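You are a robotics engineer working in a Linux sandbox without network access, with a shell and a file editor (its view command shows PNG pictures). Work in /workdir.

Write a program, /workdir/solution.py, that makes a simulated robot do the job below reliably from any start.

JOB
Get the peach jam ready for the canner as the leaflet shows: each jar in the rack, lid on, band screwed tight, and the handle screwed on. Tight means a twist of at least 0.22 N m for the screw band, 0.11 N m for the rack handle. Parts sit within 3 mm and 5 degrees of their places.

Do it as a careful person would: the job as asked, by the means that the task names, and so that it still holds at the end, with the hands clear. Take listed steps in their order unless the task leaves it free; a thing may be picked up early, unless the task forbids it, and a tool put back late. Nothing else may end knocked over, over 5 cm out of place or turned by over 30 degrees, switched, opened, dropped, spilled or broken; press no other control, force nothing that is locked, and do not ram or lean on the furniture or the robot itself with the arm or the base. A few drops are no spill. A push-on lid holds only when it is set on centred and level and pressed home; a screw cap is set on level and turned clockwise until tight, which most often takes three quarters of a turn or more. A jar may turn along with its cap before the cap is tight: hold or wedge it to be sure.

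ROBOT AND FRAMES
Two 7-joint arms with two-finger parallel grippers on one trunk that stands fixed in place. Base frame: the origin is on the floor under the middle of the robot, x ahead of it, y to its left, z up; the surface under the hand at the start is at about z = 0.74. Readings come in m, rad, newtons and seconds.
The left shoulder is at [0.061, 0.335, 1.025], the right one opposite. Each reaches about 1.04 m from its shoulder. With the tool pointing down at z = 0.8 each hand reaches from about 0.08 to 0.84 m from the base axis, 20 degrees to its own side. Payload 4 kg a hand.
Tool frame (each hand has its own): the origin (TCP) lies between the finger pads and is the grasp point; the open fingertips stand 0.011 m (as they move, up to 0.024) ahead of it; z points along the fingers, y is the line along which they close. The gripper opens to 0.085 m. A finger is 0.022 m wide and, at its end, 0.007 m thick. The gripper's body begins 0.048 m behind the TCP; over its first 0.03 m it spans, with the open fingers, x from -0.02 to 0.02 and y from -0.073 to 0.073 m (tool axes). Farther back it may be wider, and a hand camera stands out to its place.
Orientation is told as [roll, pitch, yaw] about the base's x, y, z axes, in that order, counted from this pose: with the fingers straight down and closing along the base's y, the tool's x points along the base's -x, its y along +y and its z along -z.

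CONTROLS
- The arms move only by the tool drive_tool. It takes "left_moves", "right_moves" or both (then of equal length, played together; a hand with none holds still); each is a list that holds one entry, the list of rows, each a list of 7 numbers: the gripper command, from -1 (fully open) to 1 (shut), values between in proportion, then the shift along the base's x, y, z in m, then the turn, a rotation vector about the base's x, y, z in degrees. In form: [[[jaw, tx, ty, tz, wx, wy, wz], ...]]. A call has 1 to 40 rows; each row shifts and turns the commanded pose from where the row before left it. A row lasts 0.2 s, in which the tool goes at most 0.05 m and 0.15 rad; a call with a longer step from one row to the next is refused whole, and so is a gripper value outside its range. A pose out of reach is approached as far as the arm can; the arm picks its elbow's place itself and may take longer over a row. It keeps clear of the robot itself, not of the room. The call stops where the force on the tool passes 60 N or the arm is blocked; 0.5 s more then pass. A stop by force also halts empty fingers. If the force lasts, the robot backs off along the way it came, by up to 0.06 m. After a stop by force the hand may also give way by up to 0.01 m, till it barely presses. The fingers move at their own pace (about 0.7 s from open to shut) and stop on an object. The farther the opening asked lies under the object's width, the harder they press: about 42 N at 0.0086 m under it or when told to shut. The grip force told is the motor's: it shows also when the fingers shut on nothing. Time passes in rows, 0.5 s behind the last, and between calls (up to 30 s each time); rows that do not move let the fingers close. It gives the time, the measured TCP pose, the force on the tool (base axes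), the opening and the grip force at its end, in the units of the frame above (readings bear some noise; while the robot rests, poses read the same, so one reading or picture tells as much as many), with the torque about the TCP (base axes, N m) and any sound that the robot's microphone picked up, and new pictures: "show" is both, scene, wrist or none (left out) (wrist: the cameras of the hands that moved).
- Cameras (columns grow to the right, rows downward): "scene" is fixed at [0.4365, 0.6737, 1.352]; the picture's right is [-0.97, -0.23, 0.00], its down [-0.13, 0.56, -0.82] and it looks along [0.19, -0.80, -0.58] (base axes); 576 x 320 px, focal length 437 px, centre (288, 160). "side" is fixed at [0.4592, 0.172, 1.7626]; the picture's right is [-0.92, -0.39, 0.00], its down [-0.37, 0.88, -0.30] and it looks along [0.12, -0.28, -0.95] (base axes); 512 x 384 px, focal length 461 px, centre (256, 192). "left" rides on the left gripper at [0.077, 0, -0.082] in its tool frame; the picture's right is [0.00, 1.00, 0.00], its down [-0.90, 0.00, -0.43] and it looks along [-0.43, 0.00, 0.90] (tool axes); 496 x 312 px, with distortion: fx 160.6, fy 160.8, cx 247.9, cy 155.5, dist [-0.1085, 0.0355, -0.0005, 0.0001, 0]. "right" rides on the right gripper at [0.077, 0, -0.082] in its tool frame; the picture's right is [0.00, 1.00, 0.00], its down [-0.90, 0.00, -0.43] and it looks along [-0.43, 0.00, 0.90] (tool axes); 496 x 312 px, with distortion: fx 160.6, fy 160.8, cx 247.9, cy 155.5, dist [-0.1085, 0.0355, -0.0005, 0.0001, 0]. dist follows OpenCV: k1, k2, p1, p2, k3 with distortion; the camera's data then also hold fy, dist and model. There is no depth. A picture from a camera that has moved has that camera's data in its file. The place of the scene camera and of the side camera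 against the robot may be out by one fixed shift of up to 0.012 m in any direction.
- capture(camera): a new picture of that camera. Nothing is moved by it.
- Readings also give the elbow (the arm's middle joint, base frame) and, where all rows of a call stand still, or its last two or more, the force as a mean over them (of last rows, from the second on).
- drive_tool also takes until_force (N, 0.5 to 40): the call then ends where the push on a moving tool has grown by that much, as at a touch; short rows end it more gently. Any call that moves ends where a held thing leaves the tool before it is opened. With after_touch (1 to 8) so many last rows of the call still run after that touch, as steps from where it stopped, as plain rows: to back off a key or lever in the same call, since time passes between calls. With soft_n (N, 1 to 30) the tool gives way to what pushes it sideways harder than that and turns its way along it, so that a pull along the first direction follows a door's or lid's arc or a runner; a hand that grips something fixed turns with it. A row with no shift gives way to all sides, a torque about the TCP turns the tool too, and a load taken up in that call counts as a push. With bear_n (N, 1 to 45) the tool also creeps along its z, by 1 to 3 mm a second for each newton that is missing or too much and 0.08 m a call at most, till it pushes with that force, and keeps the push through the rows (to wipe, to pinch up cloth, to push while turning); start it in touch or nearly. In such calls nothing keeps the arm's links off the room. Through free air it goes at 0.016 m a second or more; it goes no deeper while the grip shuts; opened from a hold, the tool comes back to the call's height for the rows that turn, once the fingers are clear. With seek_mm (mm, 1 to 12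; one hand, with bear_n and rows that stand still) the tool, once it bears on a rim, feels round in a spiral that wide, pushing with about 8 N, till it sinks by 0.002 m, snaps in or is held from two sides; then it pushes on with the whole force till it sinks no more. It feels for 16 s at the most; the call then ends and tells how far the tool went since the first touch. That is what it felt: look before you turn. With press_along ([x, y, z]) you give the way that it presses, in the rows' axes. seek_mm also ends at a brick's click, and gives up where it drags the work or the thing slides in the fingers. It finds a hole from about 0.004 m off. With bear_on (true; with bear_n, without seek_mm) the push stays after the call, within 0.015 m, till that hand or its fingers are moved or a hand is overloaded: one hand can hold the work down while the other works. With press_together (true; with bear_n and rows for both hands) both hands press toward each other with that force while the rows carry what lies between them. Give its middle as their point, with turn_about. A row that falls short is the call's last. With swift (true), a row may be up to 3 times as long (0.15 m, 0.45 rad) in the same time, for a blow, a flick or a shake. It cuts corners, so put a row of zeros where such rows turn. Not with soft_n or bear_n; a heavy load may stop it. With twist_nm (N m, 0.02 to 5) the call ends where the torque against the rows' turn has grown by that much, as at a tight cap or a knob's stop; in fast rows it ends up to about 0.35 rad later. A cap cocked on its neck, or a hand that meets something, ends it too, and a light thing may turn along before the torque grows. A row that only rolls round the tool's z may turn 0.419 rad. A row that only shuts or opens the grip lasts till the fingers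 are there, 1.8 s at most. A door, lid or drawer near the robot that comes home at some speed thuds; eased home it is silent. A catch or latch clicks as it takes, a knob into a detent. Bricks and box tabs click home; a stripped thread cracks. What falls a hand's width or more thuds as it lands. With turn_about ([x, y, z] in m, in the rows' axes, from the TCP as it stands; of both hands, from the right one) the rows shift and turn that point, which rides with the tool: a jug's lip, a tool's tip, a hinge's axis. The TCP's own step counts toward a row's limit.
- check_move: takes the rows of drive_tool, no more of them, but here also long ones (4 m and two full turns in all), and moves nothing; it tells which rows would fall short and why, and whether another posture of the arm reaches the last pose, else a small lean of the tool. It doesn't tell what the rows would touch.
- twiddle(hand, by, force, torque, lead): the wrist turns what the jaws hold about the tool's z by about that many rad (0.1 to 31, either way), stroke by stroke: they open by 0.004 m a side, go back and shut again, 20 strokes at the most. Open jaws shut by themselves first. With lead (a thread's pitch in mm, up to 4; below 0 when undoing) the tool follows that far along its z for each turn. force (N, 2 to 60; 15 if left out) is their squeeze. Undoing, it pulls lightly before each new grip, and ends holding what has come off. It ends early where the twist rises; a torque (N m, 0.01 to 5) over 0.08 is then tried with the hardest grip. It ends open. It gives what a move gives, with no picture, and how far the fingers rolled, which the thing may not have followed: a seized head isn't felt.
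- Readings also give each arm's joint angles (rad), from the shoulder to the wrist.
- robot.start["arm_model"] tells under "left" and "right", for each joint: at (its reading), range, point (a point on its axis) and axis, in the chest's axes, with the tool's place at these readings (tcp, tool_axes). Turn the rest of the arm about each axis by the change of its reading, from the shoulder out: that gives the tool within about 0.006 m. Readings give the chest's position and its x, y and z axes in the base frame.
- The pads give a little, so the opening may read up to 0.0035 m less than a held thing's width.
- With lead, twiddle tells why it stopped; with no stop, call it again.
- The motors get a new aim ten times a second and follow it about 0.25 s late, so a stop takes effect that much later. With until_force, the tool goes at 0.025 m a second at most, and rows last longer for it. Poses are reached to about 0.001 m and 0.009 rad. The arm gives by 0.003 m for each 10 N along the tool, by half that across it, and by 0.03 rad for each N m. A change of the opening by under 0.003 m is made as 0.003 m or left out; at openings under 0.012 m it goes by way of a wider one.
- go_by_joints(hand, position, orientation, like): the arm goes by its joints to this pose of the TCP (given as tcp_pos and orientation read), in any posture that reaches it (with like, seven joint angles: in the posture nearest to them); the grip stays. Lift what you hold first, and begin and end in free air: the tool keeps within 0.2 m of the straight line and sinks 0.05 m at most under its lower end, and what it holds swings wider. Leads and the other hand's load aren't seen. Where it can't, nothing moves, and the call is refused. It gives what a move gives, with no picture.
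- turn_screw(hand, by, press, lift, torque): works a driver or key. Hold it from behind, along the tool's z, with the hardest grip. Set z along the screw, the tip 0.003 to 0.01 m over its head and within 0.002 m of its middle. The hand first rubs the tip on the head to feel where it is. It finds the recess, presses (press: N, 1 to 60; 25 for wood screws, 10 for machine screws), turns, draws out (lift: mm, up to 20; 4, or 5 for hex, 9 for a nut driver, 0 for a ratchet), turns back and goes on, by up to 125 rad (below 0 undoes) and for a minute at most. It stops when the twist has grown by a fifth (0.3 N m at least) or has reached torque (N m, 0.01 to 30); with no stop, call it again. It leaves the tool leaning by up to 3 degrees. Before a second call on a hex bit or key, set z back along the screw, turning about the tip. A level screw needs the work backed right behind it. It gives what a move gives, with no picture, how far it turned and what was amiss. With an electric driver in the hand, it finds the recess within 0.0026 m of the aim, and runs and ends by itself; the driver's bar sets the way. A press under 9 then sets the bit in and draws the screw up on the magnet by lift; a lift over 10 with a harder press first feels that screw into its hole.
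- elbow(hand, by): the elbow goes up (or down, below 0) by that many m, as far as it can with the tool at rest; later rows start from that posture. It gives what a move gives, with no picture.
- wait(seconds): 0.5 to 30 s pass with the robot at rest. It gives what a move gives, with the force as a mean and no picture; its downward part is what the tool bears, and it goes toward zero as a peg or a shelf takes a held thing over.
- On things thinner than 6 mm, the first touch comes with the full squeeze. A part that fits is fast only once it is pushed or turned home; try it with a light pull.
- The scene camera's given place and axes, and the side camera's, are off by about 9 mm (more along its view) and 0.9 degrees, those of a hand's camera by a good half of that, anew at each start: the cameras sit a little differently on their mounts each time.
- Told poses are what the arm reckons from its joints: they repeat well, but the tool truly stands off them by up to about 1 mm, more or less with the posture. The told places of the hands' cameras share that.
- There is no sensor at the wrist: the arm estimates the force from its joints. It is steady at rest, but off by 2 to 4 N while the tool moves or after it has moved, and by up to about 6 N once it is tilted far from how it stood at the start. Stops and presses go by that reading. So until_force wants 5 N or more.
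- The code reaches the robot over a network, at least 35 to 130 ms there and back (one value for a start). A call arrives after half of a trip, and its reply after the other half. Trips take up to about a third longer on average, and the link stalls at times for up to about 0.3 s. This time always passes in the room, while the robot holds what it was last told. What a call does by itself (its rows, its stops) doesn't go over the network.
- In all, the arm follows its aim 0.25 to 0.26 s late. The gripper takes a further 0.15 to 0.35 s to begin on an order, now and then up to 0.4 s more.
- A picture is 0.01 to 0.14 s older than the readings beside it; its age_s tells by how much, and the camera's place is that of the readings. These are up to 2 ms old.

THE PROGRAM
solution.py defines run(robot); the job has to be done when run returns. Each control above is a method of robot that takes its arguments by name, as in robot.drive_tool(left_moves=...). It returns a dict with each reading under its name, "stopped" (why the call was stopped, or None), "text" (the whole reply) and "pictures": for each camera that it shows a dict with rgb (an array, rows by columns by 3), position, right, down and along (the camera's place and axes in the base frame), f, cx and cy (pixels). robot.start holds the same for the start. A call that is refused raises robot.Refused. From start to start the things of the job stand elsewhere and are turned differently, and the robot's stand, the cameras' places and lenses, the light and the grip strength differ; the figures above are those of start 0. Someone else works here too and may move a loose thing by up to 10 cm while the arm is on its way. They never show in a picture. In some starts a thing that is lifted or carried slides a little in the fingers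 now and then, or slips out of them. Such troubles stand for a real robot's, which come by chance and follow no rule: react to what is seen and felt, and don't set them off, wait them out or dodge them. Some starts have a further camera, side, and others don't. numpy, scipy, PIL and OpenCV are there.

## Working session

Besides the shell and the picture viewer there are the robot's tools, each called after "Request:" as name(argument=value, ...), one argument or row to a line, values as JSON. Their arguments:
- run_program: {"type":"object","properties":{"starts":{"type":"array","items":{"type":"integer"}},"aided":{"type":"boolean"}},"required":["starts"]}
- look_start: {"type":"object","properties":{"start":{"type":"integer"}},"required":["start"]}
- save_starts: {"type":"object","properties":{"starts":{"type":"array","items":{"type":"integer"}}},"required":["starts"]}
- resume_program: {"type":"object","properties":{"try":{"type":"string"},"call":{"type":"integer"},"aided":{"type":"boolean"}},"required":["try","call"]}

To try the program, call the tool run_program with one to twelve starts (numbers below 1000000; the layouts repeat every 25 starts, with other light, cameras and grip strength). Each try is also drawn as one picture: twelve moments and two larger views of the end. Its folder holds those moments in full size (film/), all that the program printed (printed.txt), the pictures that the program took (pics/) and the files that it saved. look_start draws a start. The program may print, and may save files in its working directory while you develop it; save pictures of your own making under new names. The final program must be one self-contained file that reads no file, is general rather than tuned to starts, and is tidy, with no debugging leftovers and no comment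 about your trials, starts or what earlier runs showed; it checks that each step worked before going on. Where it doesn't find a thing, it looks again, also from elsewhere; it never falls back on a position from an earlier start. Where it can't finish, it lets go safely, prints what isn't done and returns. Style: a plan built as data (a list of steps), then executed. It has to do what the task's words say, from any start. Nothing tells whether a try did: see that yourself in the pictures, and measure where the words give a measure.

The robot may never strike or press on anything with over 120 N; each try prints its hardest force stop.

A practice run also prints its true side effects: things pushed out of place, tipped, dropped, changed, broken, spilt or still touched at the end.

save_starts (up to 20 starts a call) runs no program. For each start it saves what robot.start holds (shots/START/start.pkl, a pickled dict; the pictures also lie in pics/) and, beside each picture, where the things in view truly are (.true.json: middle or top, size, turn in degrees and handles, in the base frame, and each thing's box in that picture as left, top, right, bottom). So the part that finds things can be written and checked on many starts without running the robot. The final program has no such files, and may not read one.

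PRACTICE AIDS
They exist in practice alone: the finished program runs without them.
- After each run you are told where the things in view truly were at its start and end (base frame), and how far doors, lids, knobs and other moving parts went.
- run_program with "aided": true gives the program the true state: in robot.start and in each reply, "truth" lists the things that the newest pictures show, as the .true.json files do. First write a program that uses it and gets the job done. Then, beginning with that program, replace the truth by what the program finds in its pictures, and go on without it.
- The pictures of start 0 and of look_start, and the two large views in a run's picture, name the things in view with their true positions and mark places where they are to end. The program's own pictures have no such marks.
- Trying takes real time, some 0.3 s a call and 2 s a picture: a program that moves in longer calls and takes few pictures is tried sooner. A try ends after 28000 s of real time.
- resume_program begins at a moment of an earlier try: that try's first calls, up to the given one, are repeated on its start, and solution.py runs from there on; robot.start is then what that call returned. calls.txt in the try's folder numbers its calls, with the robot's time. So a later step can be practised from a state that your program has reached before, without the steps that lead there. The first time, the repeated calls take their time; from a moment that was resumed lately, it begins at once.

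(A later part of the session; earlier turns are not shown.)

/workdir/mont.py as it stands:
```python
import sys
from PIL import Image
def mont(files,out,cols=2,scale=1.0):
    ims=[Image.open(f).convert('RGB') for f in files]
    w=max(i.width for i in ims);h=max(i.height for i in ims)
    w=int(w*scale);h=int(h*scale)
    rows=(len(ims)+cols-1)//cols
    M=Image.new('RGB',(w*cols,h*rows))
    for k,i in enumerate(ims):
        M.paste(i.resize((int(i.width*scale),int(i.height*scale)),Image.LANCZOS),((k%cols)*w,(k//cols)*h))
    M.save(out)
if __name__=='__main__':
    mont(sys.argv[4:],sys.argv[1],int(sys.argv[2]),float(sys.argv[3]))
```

```bash
cd /workdir; python3 mont.py v/a.png 3 1.0 shots/{12,13,14,15,16,17,18,19,20,21,22,23}/pics/000_side.png
python3 - <<'E'
import json,os,pickle
import numpy as np
for s in list(range(27))+[50,51]:
    T={}
    for c in ['side','scene','left','right']:
        for t in json.load(open(f'/workdir/shots/{s}/pics/000_{c}.true.json'))['things']:
            T[(t['name'],tuple(t['centre']))]=t
    g=lambda n:[T[k] for k in sorted(T) if n in k[0]]
    h=g('handle')[0];b=g('board')[0];r=g('canning rack')[0];tr=g('tray')[0]
    print(s,len(T),'H',h['centre'],h['yaw'],h['tilt'],h['foot_top_z'],'B',b['centre'][:2],b['yaw'],'R',r['centre'][:2],r['yaw'],'T',tr['centre'][:2],tr['yaw'])
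    print('     bands',[(t['centre'],t['tilt']) for t in g('band')], 'lidtilt',[t['tilt'] for t in g('flat')], [t['centre'][2] for t in g('flat')])
E
```

```text
0 16 H [0.874, -0.391, 0.753] 172.0 87 [0.729, 0.778] B [0.678, -0.296] -96.0 R [0.716, -0.019] -89.0 T [0.645, 0.195] -90.0
     bands [([0.503, -0.353, 0.747], 0), ([0.681, -0.378, 0.755], 0), ([0.756, -0.304, 0.755], 0), ([0.764, -0.226, 0.755], 0)] lidtilt [0, 0, 0, 0] [0.763, 0.763, 0.763, 0.763]
1 16 H [0.693, -0.328, 0.805] -90.0 0 [0.748, 0.862] B [0.615, -0.25] -90.0 R [0.648, 0.008] -176.0 T [0.594, 0.248] -93.0
     bands [([0.529, -0.432, 0.747], 0), ([0.615, -0.328, 0.755], 0), ([0.693, -0.25, 0.755], 0), ([0.693, -0.172, 0.755], 0)] lidtilt [0, 0, 0, 0] [0.763, 0.763, 0.763, 0.763]
2 16 H [0.811, -0.276, 0.758] -103.0 82 [0.729, 0.786] B [0.665, -0.2] -90.0 R [0.723, 0.071] -91.0 T [0.644, 0.301] -91.0
     bands [([0.511, -0.31, 0.747], 0), ([0.665, -0.278, 0.755], 0), ([0.743, -0.2, 0.755], 0), ([0.743, -0.122, 0.755], 0)] lidtilt [0, 0, 0, 0] [0.763, 0.763, 0.763, 0.763]
3 16 H [0.723, -0.236, 0.753] -30.0 87 [0.729, 0.778] B [0.565, -0.15] -90.0 R [0.593, 0.116] -97.0 T [0.555, 0.35] -90.0
     bands [([0.397, -0.208, 0.747], 0), ([0.581, -0.242, 0.755], 0), ([0.643, -0.15, 0.755], 0), ([0.643, -0.072, 0.755], 0)] lidtilt [0, 0, 0, 0] [0.763, 0.763, 0.763, 0.763]
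4 16 H [0.758, -0.278, 0.758] 19.0 83 [0.735, 0.781] B [0.615, -0.25] -90.0 R [0.668, 0.027] -83.0 T [0.605, 0.25] -90.0
     bands [([0.537, -0.328, 0.755], 0), ([0.693, -0.25, 0.755], 0), ([0.693, -0.172, 0.755], 0), ([0.783, -0.364, 0.747], 0)] lidtilt [0, 0, 0, 0] [0.763, 0.763, 0.763, 0.763]
5 16 H [0.71, -0.364, 0.757] 18.0 92 [0.74, 0.775] B [0.565, -0.3] -90.0 R [0.599, -0.017] -91.0 T [0.547, 0.202] -88.0
     bands [([0.448, -0.475, 0.747], 0), ([0.565, -0.378, 0.755], 0), ([0.643, -0.3, 0.755], 0), ([0.643, -0.222, 0.755], 0)] lidtilt [0, 0, 0, 0] [0.763, 0.763, 0.763, 0.763]
6 16 H [0.888, -0.328, 0.753] 144.0 87 [0.729, 0.778] B [0.665, -0.25] -90.0 R [0.719, 0.029] -87.0 T [0.648, 0.249] -93.0
     bands [([0.51, -0.287, 0.747], 0), ([0.739, -0.34, 0.755], 0), ([0.743, -0.25, 0.755], 0), ([0.743, -0.172, 0.755], 0)] lidtilt [0, 0, 0, 0] [0.763, 0.763, 0.763, 0.763]
7 16 H [0.711, -0.272, 0.758] 46.0 83 [0.735, 0.781] B [0.565, -0.25] -90.0 R [0.623, 0.023] -95.0 T [0.555, 0.25] -90.0
     bands [([0.545, -0.341, 0.755], 0), ([0.643, -0.25, 0.755], 0), ([0.643, -0.172, 0.755], 0), ([0.665, -0.408, 0.747], 0)] lidtilt [0, 0, 0, 0] [0.763, 0.763, 0.763, 0.763]
8 16 H [0.616, -0.246, 0.758] -112.0 83 [0.736, 0.781] B [0.615, -0.15] -90.0 R [0.672, 0.112] -93.0 T [0.605, 0.35] -90.0
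     bands [([0.493, -0.306, 0.747], 0), ([0.693, -0.15, 0.755], 0), ([0.693, -0.072, 0.755], 0), ([0.781, -0.258, 0.747], 0)] lidtilt [0, 0, 0, 0] [0.763, 0.763, 0.763, 0.763]
9 16 H [0.758, -0.268, 0.758] -102.0 82 [0.729, 0.787] B [0.677, -0.147] -92.0 R [0.698, 0.113] -90.0 T [0.645, 0.348] -81.0
     bands [([0.664, -0.319, 0.747], 0), ([0.674, -0.225, 0.755], 0), ([0.755, -0.15, 0.755], 0), ([0.758, -0.072, 0.755], 0)] lidtilt [0, 0, 0, 0] [0.763, 0.763, 0.763, 0.763]
10 16 H [0.814, -0.187, 0.757] -136.0 92 [0.737, 0.777] B [0.675, -0.103] -92.0 R [0.704, 0.167] -87.0 T [0.655, 0.4] -90.0
     bands [([0.503, -0.211, 0.747], 0), ([0.746, -0.177, 0.755], 0), ([0.753, -0.106, 0.755], 0), ([0.756, -0.028, 0.755], 0)] lidtilt [0, 0, 0, 0] [0.763, 0.763, 0.763, 0.763]
11 16 H [0.742, -0.199, 0.757] -126.0 92 [0.74, 0.775] B [0.665, -0.1] -90.0 R [0.716, 0.145] -94.0 T [0.642, 0.4] -85.0
     bands [([0.498, -0.169, 0.747], 0), ([0.665, -0.178, 0.755], 0), ([0.743, -0.1, 0.755], 0), ([0.743, -0.022, 0.755], 0)] lidtilt [0, 0, 0, 0] [0.763, 0.763, 0.763, 0.763]
12 16 H [0.602, -0.406, 0.761] -104.0 87 [0.737, 0.786] B [0.615, -0.3] -90.0 R [0.646, -0.017] -87.0 T [0.605, 0.2] -90.0
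     bands [([0.526, -0.484, 0.747], 0), ([0.693, -0.3, 0.755], 0), ([0.693, -0.222, 0.755], 0), ([0.782, -0.342, 0.747], 0)] lidtilt [0, 0, 0, 0] [0.763, 0.763, 0.763, 0.763]
13 16 H [0.809, -0.13, 0.757] 145.0 92 [0.733, 0.782] B [0.665, -0.25] -90.0 R [0.695, 0.015] -90.0 T [0.65, 0.246] -85.0
     bands [([0.596, -0.421, 0.747], 0), ([0.72, -0.323, 0.755], 0), ([0.74, -0.172, 0.755], 0), ([0.743, -0.25, 0.755], 0)] lidtilt [0, 0, 0, 0] [0.763, 0.763, 0.763, 0.763]
14 16 H [0.82, -0.249, 0.753] -9.0 87 [0.729, 0.778] B [0.665, -0.15] -90.0 R [0.697, 0.127] -86.0 T [0.655, 0.35] -90.0
     bands [([0.505, -0.243, 0.747], 0), ([0.665, -0.228, 0.755], 0), ([0.743, -0.072, 0.755], 0), ([0.747, -0.16, 0.755], 0)] lidtilt [0, 0, 0, 0] [0.763, 0.763, 0.763, 0.763]
15 16 H [0.827, -0.409, 0.753] -15.0 87 [0.729, 0.778] B [0.665, -0.3] -90.0 R [0.703, -0.049] -88.0 T [0.64, 0.203] -90.0
     bands [([0.554, -0.493, 0.747], 0), ([0.665, -0.378, 0.755], 0), ([0.743, -0.222, 0.755], 0), ([0.756, -0.315, 0.755], 0)] lidtilt [0, 0, 0, 0] [0.763, 0.763, 0.763, 0.763]
16 16 H [0.693, -0.228, 0.805] -90.0 0 [0.748, 0.862] B [0.615, -0.15] -90.0 R [0.664, 0.126] -96.0 T [0.605, 0.35] -90.0
     bands [([0.56, -0.333, 0.747], 0), ([0.693, -0.15, 0.755], 0), ([0.693, -0.072, 0.755], 0), ([0.781, -0.231, 0.747], 0)] lidtilt [0, 0, 0, 0] [0.763, 0.763, 0.763, 0.763]
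17 16 H [0.759, -0.409, 0.758] -86.0 83 [0.735, 0.781] B [0.695, -0.314] -89.0 R [0.706, -0.042] -78.0 T [0.655, 0.198] -90.0
     bands [([0.618, -0.393, 0.755], 0), ([0.696, -0.392, 0.755], 0), ([0.772, -0.235, 0.755], 0), ([0.773, -0.313, 0.755], 0)] lidtilt [0, 0, 0, 0] [0.763, 0.763, 0.763, 0.763]
18 16 H [0.761, -0.196, 0.805] -91.0 0 [0.748, 0.862] B [0.684, -0.117] -91.0 R [0.707, 0.141] -77.0 T [0.651, 0.395] -89.0
     bands [([0.505, -0.154, 0.747], 0), ([0.683, -0.195, 0.755], 0), ([0.762, -0.118, 0.755], 0), ([0.763, -0.04, 0.755], 0)] lidtilt [0, 0, 0, 0] [0.763, 0.763, 0.763, 0.763]
19 16 H [0.764, -0.326, 0.805] -92.0 0 [0.748, 0.862] B [0.689, -0.245] -92.0 R [0.717, 0.032] -91.0 T [0.655, 0.25] -90.0
     bands [([0.604, -0.332, 0.755], 0), ([0.686, -0.323, 0.755], 0), ([0.767, -0.248, 0.755], 0), ([0.77, -0.17, 0.755], 0)] lidtilt [0, 0, 0, 0] [0.763, 0.763, 0.763, 0.763]
20 16 H [0.673, -0.113, 0.758] -169.0 83 [0.733, 0.783] B [0.665, -0.25] -90.0 R [0.694, 0.035] -89.0 T [0.655, 0.25] -90.0
     bands [([0.618, -0.433, 0.747], 0), ([0.665, -0.328, 0.755], 0), ([0.743, -0.172, 0.755], 0), ([0.83, -0.262, 0.747], 0)] lidtilt [0, 0, 0, 0] [0.763, 0.763, 0.763, 0.763]
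21 16 H [0.713, -0.115, 0.753] 19.0 87 [0.729, 0.778] B [0.565, -0.25] -90.0 R [0.595, 0.015] -90.0 T [0.555, 0.25] -90.0
     bands [([0.441, -0.431, 0.747], 0), ([0.643, -0.25, 0.755], 0), ([0.643, -0.172, 0.755], 0), ([0.721, -0.351, 0.747], 0)] lidtilt [0, 0, 0, 0] [0.763, 0.763, 0.763, 0.763]
22 16 H [0.745, -0.009, 0.754] 98.0 87 [0.728, 0.779] B [0.673, -0.159] -87.0 R [0.709, 0.119] -91.0 T [0.643, 0.346] -84.0
     bands [([0.493, -0.205, 0.747], 0), ([0.677, -0.237, 0.755], 0), ([0.747, -0.078, 0.755], 0), ([0.751, -0.155, 0.755], 0)] lidtilt [0, 0, 0, 0] [0.763, 0.763, 0.763, 0.763]
23 16 H [0.759, -0.293, 0.757] -51.0 92 [0.74, 0.775] B [0.615, -0.2] -90.0 R [0.67, 0.061] -81.0 T [0.605, 0.3] -90.0
     bands [([0.547, -0.374, 0.747], 0), ([0.615, -0.278, 0.755], 0), ([0.693, -0.2, 0.755], 0), ([0.697, -0.109, 0.755], 0)] lidtilt [0, 0, 0, 0] [0.763, 0.763, 0.763, 0.763]
24 16 H [0.826, -0.287, 0.753] 155.0 87 [0.729, 0.778] B [0.673, -0.197] -91.0 R [0.716, 0.076] -78.0 T [0.611, 0.304] -91.0
     bands [([0.594, -0.381, 0.747], 0), ([0.672, -0.275, 0.755], 0), ([0.753, -0.12, 0.755], 0), ([0.851, -0.206, 0.747], 0)] lidtilt [0, 0, 0, 0] [0.763, 0.763, 0.763, 0.763]
25 16 H [0.874, -0.391, 0.753] 172.0 87 [0.729, 0.778] B [0.678, -0.296] -96.0 R [0.716, -0.019] -89.0 T [0.645, 0.195] -90.0
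     bands [([0.503, -0.353, 0.747], 0), ([0.681, -0.378, 0.755], 0), ([0.756, -0.304, 0.755], 0), ([0.764, -0.226, 0.755], 0)] lidtilt [0, 0, 0, 0] [0.763, 0.763, 0.763, 0.763]
26 16 H [0.693, -0.328, 0.805] -90.0 0 [0.748, 0.862] B [0.615, -0.25] -90.0 R [0.648, 0.008] -176.0 T [0.594, 0.248] -93.0
     bands [([0.529, -0.432, 0.747], 0), ([0.615, -0.328, 0.755], 0), ([0.693, -0.25, 0.755], 0), ([0.693, -0.172, 0.755], 0)] lidtilt [0, 0, 0, 0] [0.763, 0.763, 0.763, 0.763]
50 16 H [0.874, -0.391, 0.753] 172.0 87 [0.729, 0.778] B [0.678, -0.296] -96.0 R [0.716, -0.019] -89.0 T [0.645, 0.195] -90.0
     bands [([0.503, -0.353, 0.747], 0), ([0.681, -0.378, 0.755], 0), ([0.756, -0.304, 0.755], 0), ([0.764, -0.226, 0.755], 0)] lidtilt [0, 0, 0, 0] [0.763, 0.763, 0.763, 0.763]
51 16 H [0.693, -0.328, 0.805] -90.0 0 [0.748, 0.862] B [0.615, -0.25] -90.0 R [0.648, 0.008] -176.0 T [0.594, 0.248] -93.0
     bands [([0.529, -0.432, 0.747], 0), ([0.615, -0.328, 0.755], 0), ([0.693, -0.25, 0.755], 0), ([0.693, -0.172, 0.755], 0)] lidtilt [0, 0, 0, 0] [0.763, 0.763, 0.763, 0.763]
```

View /workdir/v/a.png

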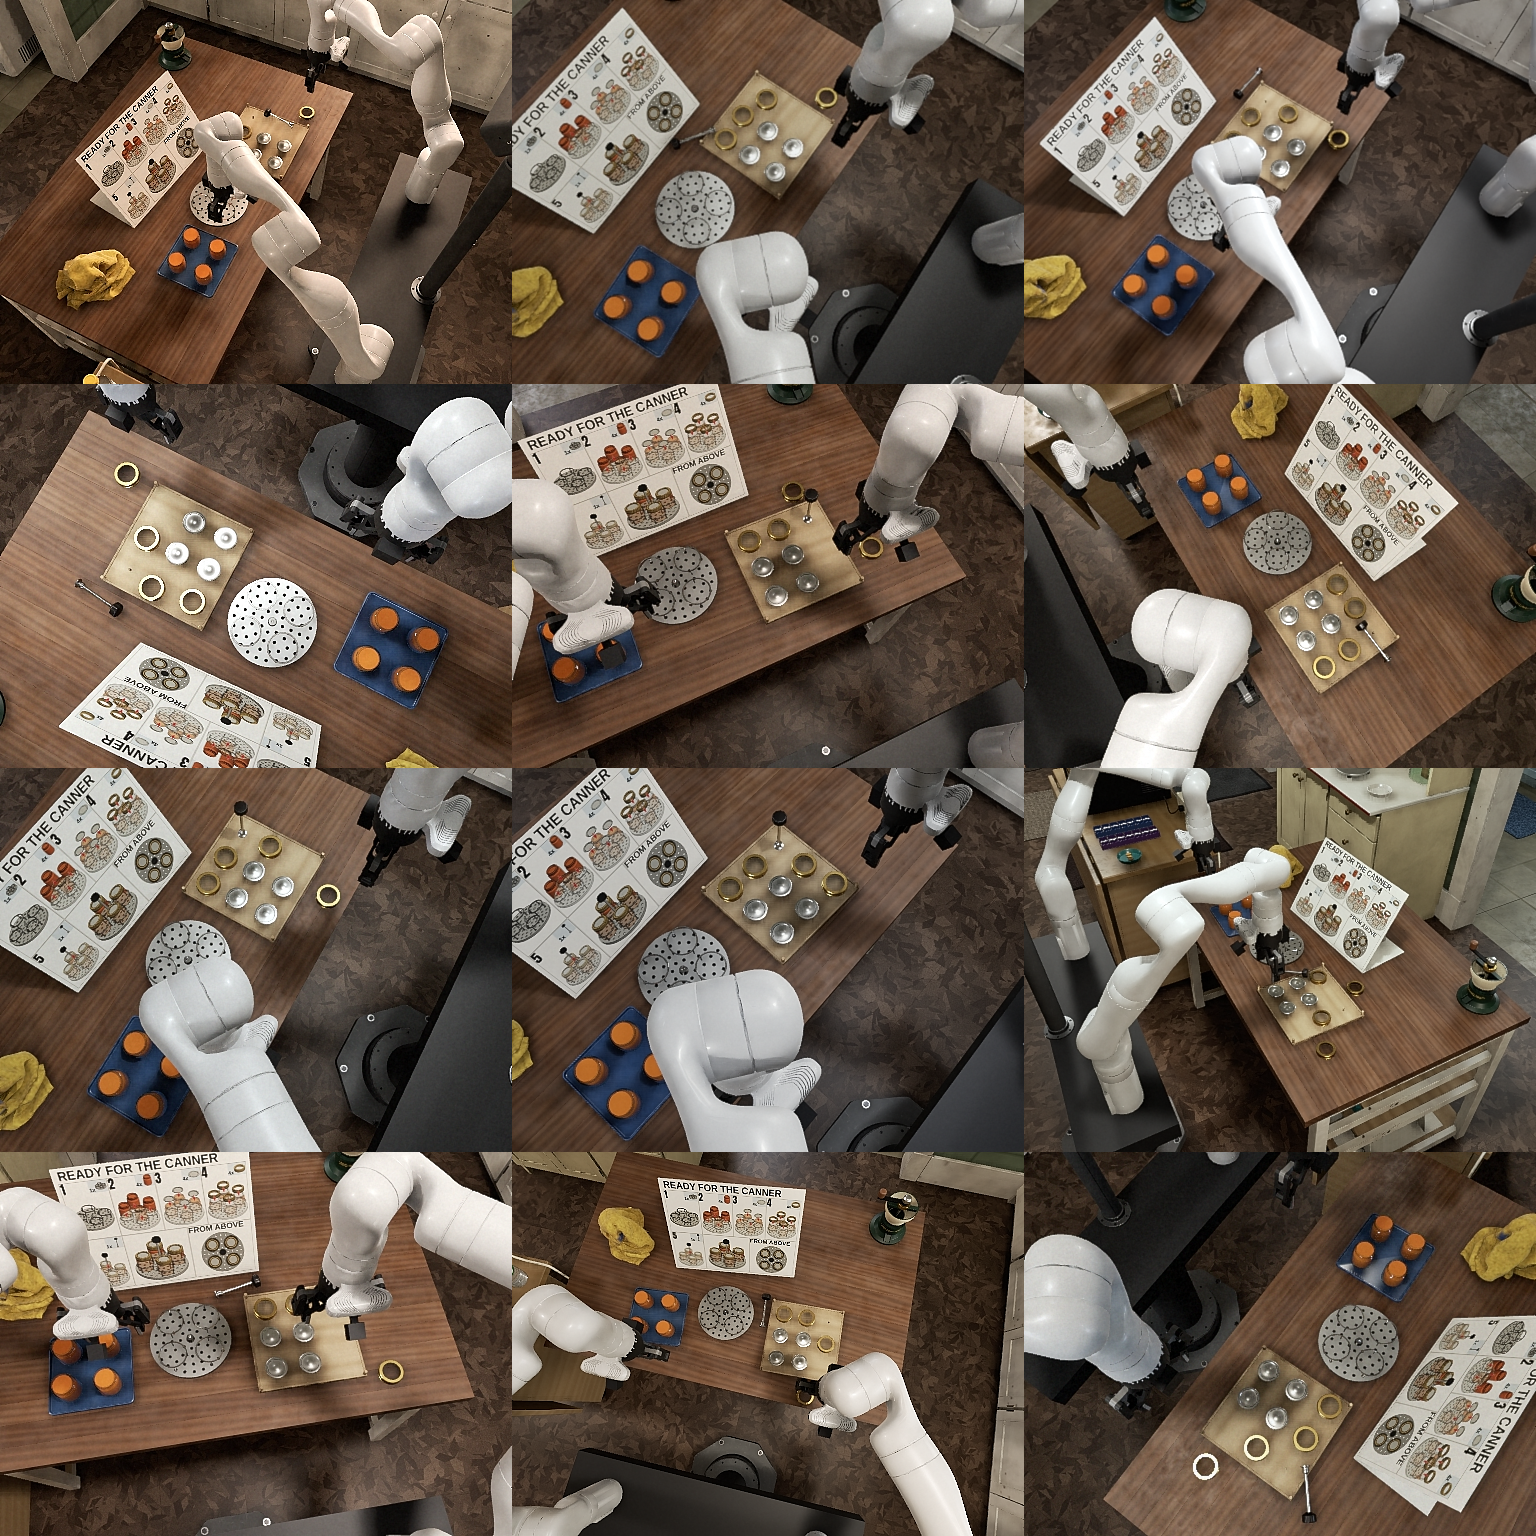

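```bash
mkdir -p /workdir/dev; cd /workdir/dev; cat > base.py <<'E'
import pickle, time
import numpy as np, cv2
from scipy.spatial.transform import Rotation as Rot
R0=np.diag([-1.,1.,-1.])
def rpy2R(o): return Rot.from_euler('xyz',o).as_matrix()@R0
def R2rpy(R): return Rot.from_matrix(R@R0.T).as_euler('xyz')
def down(yaw=0,pitch=0,roll=0): return rpy2R(np.radians([roll,pitch,yaw]))
def jaw_of(w): return float(np.clip(1-2*w/0.085,-1,1))
np.set_printoptions(precision=4,suppress=True,linewidth=200)
class X:
    def __init__(s,robot):
        s.r=robot; s.last=robot.start; s.jaw={h:(-1. if robot.start[h+'_finger_force']<5 and robot.start[h+'_width']>0.08 else (1. if robot.start[h+'_finger_force']>=5 else jaw_of(robot.start[h+'_width']))) for h in('left','right')}; s.n=0; s.log=[]
        s.truth=robot.start.get('truth')
    def pose(s,h): return np.array(s.last[h+'_tcp_pos']),rpy2R(s.last[h+'_orientation'])
    def take(s,rep):
        s.last={**s.last,**rep}
        if rep.get('truth'): s.truth=rep['truth']
        return rep
    def rows(s,h,p,R,jaw,step=0.04,ang=8.,nmin=1):
        p0,Rc=s.pose(h)
        d=np.zeros(3) if p is None else np.array(p)-p0
        w=np.zeros(3) if R is None else np.degrees(Rot.from_matrix(R@Rc.T).as_rotvec())
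        n=int(max(nmin,np.ceil(np.linalg.norm(d)/step),np.ceil(np.linalg.norm(w)/ang)))
        return [[jaw,*(d/n).tolist(),*(w/n).tolist()] for _ in range(n)]
    def drive(s,h,rows,**k):
        s.jaw[h]=rows[-1][0]
        return s.take(s.r.drive_tool(**{h+'_moves':[rows]},**k))
    def move(s,h,p=None,R=None,jaw=None,step=0.04,ang=8.,still=0,**k):
        jaw=s.jaw[h] if jaw is None else jaw
        rows=s.rows(h,p,R,jaw,step,ang)+[[jaw,0,0,0,0,0,0]]*still
        for i in range(0,len(rows),40):
            rep=s.drive(h,rows[i:i+40],**k)
            if rep['stopped']: print('STOP',rep['stopped']); break
        return rep
    def grip(s,h,w): return s.drive(h,[[jaw_of(w),0,0,0,0,0,0]])
    def show(s,h,tag=''):
        L=s.last
        print(tag,h,'t',L['time_s'],'p',L[h+'_tcp_pos'],'o',np.degrees(L[h+'_orientation']).round(1),'F',L[h+'_wrist_force'],'T',L[h+'_torque'],'w',L[h+'_width'],L[h+'_finger_force'],'stop',L['stopped'])
    def snap(s,cam,tag=''):
        rep=s.r.capture(camera=cam)
        pic=rep['pictures'][cam]
        if rep.get('truth'): s.truth=rep['truth']
        d=dict(cam=cam,tag=tag,pic=pic,truth=rep.get('truth'),read={k:v for k,v in s.last.items() if k not in('pictures','text','truth','arm_model')})
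        s.log.append(d)
        pickle.dump(s.log,open('log.pkl','wb'))
        return pic
    def things(s,name):
        T=s.truth
        if isinstance(T,dict): T=T.get('things',T)
        return [t for t in T if name in t['name']]
def look_pose(target,dist,yaw=0,elev=64.6):
    """tool pose so that the hand camera looks at target from dist, looking down by elev"""
    R=down(yaw,-(64.6-elev))
    along=R@np.array([-0.43,0,0.903])
    cam=np.array(target)-along*dist
    return cam-R@np.array([0.077,0,-0.082]),R
E
cat > e1.py <<'E'
def run(robot):
    x=X(robot)
    print(type(x.truth), str(x.truth)[:600])
    print([m for m in dir(robot) if not m.startswith('_')])
    T0=list(x.truth) if not isinstance(x.truth,dict) else x.truth
    rack=np.array(x.things('canning rack')[0]['centre'])
    H=np.array(x.things('handle')[0]['centre'])
    lids=[np.array(t['centre']) for t in x.things('flat')]
    bands=[np.array(t['centre']) for t in x.things('band')]
    jars=[np.array(t['centre']) for t in x.things('jam jar')]
    rep=x.r.capture(camera='left'); print(rep.keys()); print(rep['text'])
    h='left'
    for z,yaw in [(0.93,0),(0.85,0),(0.81,0),(0.85,-60),(0.85,60)]:
        rep=x.move(h,[rack[0],rack[1],z],down(yaw)); x.show(h); x.snap(h,'rack')
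    print(rep['text'])
    x.move(h,[rack[0]+0.02,rack[1],0.98],down(0,-35)); x.show(h); x.snap(h,'leaflet')
    j=min(jars,key=lambda p:p[0]+p[1])
    x.move(h,[j[0],j[1],0.9],down(0)); x.move(h,[j[0],j[1],0.84],down(0)); x.show(h); x.snap(h,'jar')
    x.move(h,[j[0]-0.06,j[1],0.84],down(0,-20)); x.move(h,[j[0]-0.06,j[1],0.78],down(0,-20)); x.show(h); x.snap(h,'jar')
    x.move(h,[j[0]-0.06,j[1],0.95],down(0,0))
    x.move(h,[0.5,0.3,1.0],down(0,0))
    h='right'
    l=min(lids,key=lambda p:p[0]+p[1])
    x.move(h,[l[0],l[1],0.9],down(0)); x.snap(h,'board')
    x.move(h,[l[0],l[1],0.80],down(0)); x.snap(h,'lid')
    x.move(h,[l[0]-0.08,l[1],0.80],down(0,-30)); x.move(h,[l[0]-0.08,l[1],0.77],down(0,-30)); x.show(h);x.snap(h,'lid')
    x.move(h,[l[0]-0.08,l[1],0.90],down(0,0))
    b=min(bands,key=lambda p:p[0])
    x.move(h,[b[0],b[1],0.9],down(0));x.move(h,[b[0],b[1],0.78],down(0)); x.snap(h,'band')
    x.move(h,[b[0],b[1],0.9],down(0))
    x.move(h,[H[0]-0.02,H[1],0.9],down(0)); x.show(h); x.move(h,[H[0]-0.02,H[1],0.8],down(0)); x.show(h); x.snap(h,'handle')
    x.move(h,[H[0]-0.02,H[1],0.8],down(-60)); x.show(h); x.snap(h,'handle')
    x.move(h,[H[0]-0.02,H[1],0.8],down(-120)); x.show(h); x.snap(h,'handle')
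    x.move(h,[H[0]-0.02,H[1],0.95],down(0)); x.show(h)
E
cat base.py e1.py > ../solution.py
```

```text
(no output)
```

Request:
run_program(
  starts=[3],
  aided=true,
)

```text
start 3: the program ran to its end; ended at 48 s after 41 calls; force stops 0; side effects: none; picture: runs/004_start3/film.png
truly, at the start (base frame, m): small canning rack middle [0.593, 0.116, 0.757], turned -97.0 degrees; little peach jam jar middle [0.6, 0.395, 0.775], turned -90.0 degrees; flat canning lid middle [0.487, -0.072, 0.763], turned -90.0 degrees; little peach jam jar middle [0.6, 0.305, 0.775], turned -90.0 degrees; flat canning lid middle [0.487, -0.15, 0.763], turned -90.0 degrees; little peach jam jar middle [0.51, 0.395, 0.775], turned -90.0 degrees; flat canning lid middle [0.565, -0.072, 0.763], turned -90.0 degrees; little peach jam jar middle [0.51, 0.305, 0.775], turned -90.0 degrees; flat canning lid middle [0.565, -0.15, 0.763], turned -90.0 degrees; screw band middle [0.397, -0.208, 0.747], turned 10.0 degrees; screw band middle [0.581, -0.242, 0.755], turned -101.0 degrees; screw band middle [0.643, -0.072, 0.755], turned -90.0 degrees; screw band middle [0.643, -0.15, 0.755], turned -90.0 degrees; rack handle middle [0.723, -0.236, 0.753], turned -30.0 degrees; blue enamel jar tray middle [0.555, 0.35, 0.745], turned -90.0 degrees; lid drying board middle [0.565, -0.15, 0.753], turned -90.0 degrees
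truly, at the end (base frame, m): small canning rack middle [0.593, 0.116, 0.757], turned -97.0 degrees; little peach jam jar middle [0.6, 0.395, 0.775], turned -90.0 degrees; flat canning lid middle [0.487, -0.072, 0.763], turned -90.0 degrees; little peach jam jar middle [0.6, 0.305, 0.775], turned -90.0 degrees; flat canning lid middle [0.487, -0.15, 0.763], turned -90.0 degrees; little peach jam jar middle [0.51, 0.395, 0.775], turned -90.0 degrees; flat canning lid middle [0.565, -0.072, 0.763], turned -90.0 degrees; little peach jam jar middle [0.51, 0.305, 0.775], turned -90.0 degrees; flat canning lid middle [0.565, -0.15, 0.763], turned -90.0 degrees; screw band middle [0.397, -0.208, 0.747], turned 10.0 degrees; screw band middle [0.581, -0.242, 0.755], turned -101.0 degrees; screw band middle [0.643, -0.072, 0.755], turned -90.0 degrees; screw band middle [0.643, -0.15, 0.755], turned -90.0 degrees; rack handle middle [0.723, -0.236, 0.753], turned -30.0 degrees; lid drying board middle [0.565, -0.15, 0.753], turned -90.0 degrees; blue enamel jar tray middle [0.555, 0.35, 0.745], turned -90.0 degrees
o [0.2 0.1 0.1] F [-0.8, 0.2, 0.1] T [-0.02, -0.07, -0.06] w 0.0852 0.1 stop None
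 left t 3.1 p [0.5925, 0.1157, 0.8506] o [-0.2 -0.2  0. ] F [-0.3, -0.7, -0.2] T [0.27, -0.07, -0.03] w 0.0852 0.4 stop None
 left t 4.2 p [0.5927, 0.1167, 0.8101] o [-0.1  0.   0. ] F [1.0, 0.2, 0.4] T [0.04, 0.19, -0.08] w 0.0852 0.0 stop None
 left t 7.0 p [0.5933, 0.1163, 0.8497] o [ -0.1   0.  -59.9] F [0.4, -1.5, -0.6] T [0.39, -0.08, 0.01] w 0.0852 0.1 stop None
 left t 10.7 p [0.5929, 0.1163, 0.8503] o [ 0.3 -0.1 59.9] F [0.6, -0.8, -0.6] T [0.21, 0.08, -0.12] w 0.0852 0.0 stop None
time_s: 10.7
left_tcp_pos: [0.5929, 0.1163, 0.8503]
left_orientation: [0.005, -0.002, 1.045]
left_wrist_force: [0.6, -0.8, -0.6]
left_torque: [0.21, 0.08, -0.12]
left_width: 0.0852
left_finger_force: 0.0
left_joint angles: [-0.131, 1.201, -1.342, 1.26, 1.147, 1.485, 1.028]
left_elbow: [0.445, 0.3907, 1.182]
right_tcp_pos: [0.5043, -0.2029, 0.9825]
right_orientation: [0.0, 0.0, 0.0]
right_wrist_force: [-0.8, 1.2, -0.4]
right_torque: [-0.19, -0.13, -0.02]
right_width: 0.0852
right_finger_force: 0.1
right_joint angles: [-0.257, 0.564, -0.864, 1.515, 0.44, 1.269, 2.477]
right_elbow: [0.2709, -0.393, 1.3829]
left joints allow a turn about the tool's z of: [2.094, -5.411]
chest position: [0.0, -0.0, 1.0249]
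chest axes: [[1.0, 0.0, 0.0], [0.0, 1.0, 0.0], [0.0, 0.0, 1.0]]
 left t 13.4 p [0.6125, 0.1154, 0.9798] o [ -0.3 -34.8   0.2] F [-0.5, -0.5, -1.9] T [0.38, 0.1, -0.2] w 0.0852 0.1 stop None
 left t 16.4 p [0.5105, 0.3048, 0.8394] o [ 0.3 -0.2  0.2] F [0.6, 0.7, 0.1] T [-0.04, 0.19, -0.15] w 0.0852 0.0 stop None
 left t 18.9 p [0.4505, 0.3051, 0.7798] o [  0.1 -19.9  -0.1] F [1.1, -0.6, 0.8] T [0.27, 0.32, -0.09] w 0.0852 0.1 stop None
 right t 28.6 p [0.4066, -0.1503, 0.7698] o [  0.  -30.    0.2] F [-0.5, 0.1, -2.4] T [0.02, -0.21, -0.31] w 0.0852 0.0 stop None
 right t 38.1 p [0.7038, -0.2361, 0.901] o [-0.1  0.3  0.1] F [-1.7, -0.1, 0.4] T [-0.03, -0.41, -0.24] w 0.0852 0.1 stop None
 right t 39.4 p [0.7028, -0.2357, 0.7992] o [ 0.  -0.2  0.1] F [-2.3, -2.9, 0.3] T [0.51, -0.5, -0.1] w 0.0852 0.1 stop None
 right t 41.7 p [0.7027, -0.236, 0.8002] o [  0.1   0.  -60.1] F [-1.3, 0.5, -0.8] T [-0.09, -0.44, -0.13] w 0.0852 0.0 stop None
 right t 44.2 p [0.7025, -0.2355, 0.8002] o [   0.     0.  -119.9] F [-2.0, 2.9, 0.1] T [-0.42, -0.61, -0.16] w 0.0852 0.1 stop None
 right t 47.9 p [0.7025, -0.2362, 0.9497] o [ 0.  -0.2 -0.3] F [-1.6, 0.3, -1.1] T [-0.04, -0.4, -0.29] w 0.0852 0.1 stop None
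```

```bash
cd /workdir; ls runs/004_start3 runs/004_start3/pics; head -c 2500 runs/004_start3/printed.txt; python3 mont.py v/a.png 2 2 runs/004_start3/pics/*_left.png
```

```text
runs/004_start3:
calls.txt
film
film.png
log.pkl
pics
printed.txt
solution.py

runs/004_start3/pics:
000_left.json
000_left.png
000_right.json
000_right.png
000_scene.json
000_scene.png
000_side.json
000_side.png
001_left.json
001_left.png
003_left.json
003_left.png
005_left.json
005_left.png
007_left.json
007_left.png
010_left.json
010_left.png
012_left.json
012_left.png
015_left.json
015_left.png
018_left.json
018_left.png
022_left.json
022_left.png
026_right.json
026_right.png
029_right.json
029_right.png
032_right.json
032_right.png
037_right.json
037_right.png
042_right.json
042_right.png
044_right.json
044_right.png
047_right.json
047_right.png
<class 'list'> [{'name': 'small canning rack', 'centre': [0.593, 0.116, 0.757], 'size': [0.192, 0.192, 0.033], 'yaw': -97.0, 'tilt': 0, 'foot_top_z': [0.74, 0.773]}, {'name': 'little peach jam jar', 'centre': [0.6, 0.395, 0.775], 'size': [0.056, 0.056, 0.062], 'yaw': -90.0, 'tilt': 0, 'foot_top_z': [0.744, 0.806]}, {'name': 'flat canning lid', 'centre': [0.487, -0.072, 0.763], 'size': [0.051, 0.051, 0.004], 'yaw': -90.0, 'tilt': 0, 'foot_top_z': [0.761, 0.765]}, {'name': 'little peach jam jar', 'centre': [0.6, 0.305, 0.775], 'size': [0.056, 0.056, 0.062], 'yaw': -90.0, 'tilt': 0, 'foot_top_z': [0.744, 0.806]
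['Refused', 'start']
dict_keys(['stopped', 'text', 'taken', 'truth', 'pictures'])
taken
 left t 1.9 p [0.5937, 0.1155, 0.9297] o [0.2 0.1 0.1] F [-0.8, 0.2, 0.1] T [-0.02, -0.07, -0.06] w 0.0852 0.1 stop None
 left t 3.1 p [0.5925, 0.1157, 0.8506] o [-0.2 -0.2  0. ] F [-0.3, -0.7, -0.2] T [0.27, -0.07, -0.03] w 0.0852 0.4 stop None
 left t 4.2 p [0.5927, 0.1167, 0.8101] o [-0.1  0.   0. ] F [1.0, 0.2, 0.4] T [0.04, 0.19, -0.08] w 0.0852 0.0 stop None
 left t 7.0 p [0.5933, 0.1163, 0.8497] o [ -0.1   0.  -59.9] F [0.4, -1.5, -0.6] T [0.39, -0.08, 0.01] w 0.0852 0.1 stop None
 left t 10.7 p [0.5929, 0.1163, 0.8503] o [ 0.3 -0.1 59.9] F [0.6, -0.8, -0.6] T [0.21, 0.08, -0.12] w 0.0852 0.0 stop None
time_s: 10.7
left_tcp_pos: [0.5929, 0.1163, 0.8503]
left_orientation: [0.005, -0.002, 1.045]
left_wrist_force: [0.6, -0.8, -0.6]
left_torque: [0.21, 0.08, -0.12]
left_width: 0.0852
left_finger_force: 0.0
left_joint angles: [-0.131, 1.201, -1.342, 1.26, 1.147, 1.485, 1.028]
left_elbow: [0.445, 0.3907, 1.182]
right_tcp_pos: [0.5043, -0.2029, 0.9825]
right_orientation: [0.0, 0.0, 0.0]
right_wrist_force: [-0.8, 1.2, -0.4]
right_torque: [-0.19, -0.13, -0.02]
right_width: 0.0852
right_finger_force: 0.1
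right_joint angles: [-0.257, 0.564, -0.864, 1.515, 0.44, 1.269, 2.477]
right_elbow: [0.2709, -0.393, 1.3829]
left joints allow a turn about the tool's z of: [2.094, -5.411]
chest position: [0.0, -0.0, 1.0249]
chest axes: [[1.0, 0.0, 0.0], [0.0, 1.0, 0.0], [0.0, 0.0, 1.0]]
 left t 13.4 p [0.6125, 0.1154, 0.9798] o [ -0.3 -34.8   0.2] F [-0.5, -0.5, -1.9] T [0.38, 0.1, -0.2] w 0.0852 0.1 stop None
 left t 16.4 p [0.5105, 0.3048, 0.8394] o [ 0.3 -0.2  0.2] F [0.6, 0.7, 0.1] T [-0.04, 0.19, -0.15] w 0.0852 0.0 stop None
 left t 18.9 p [0.4505, 0.3051, 0.7798] o [  0.1 -19.9  -0.1] F [1.1, -0.6, 0.8] T [0.27, 0.32, -0.09] w 0.0852 0.1 stop None
 right t 28.6 p [0.4066, -0.1
```

```bash
cd /workdir; P=runs/004_start3/pics; python3 mont.py v/a.png 2 2 $P/{003,005,007,015,018,022}_left.png;  python3 mont.py v/b.png 2 2 $P/{026,029,032,037,042,047}_right.png
```

```text
(no output)
```

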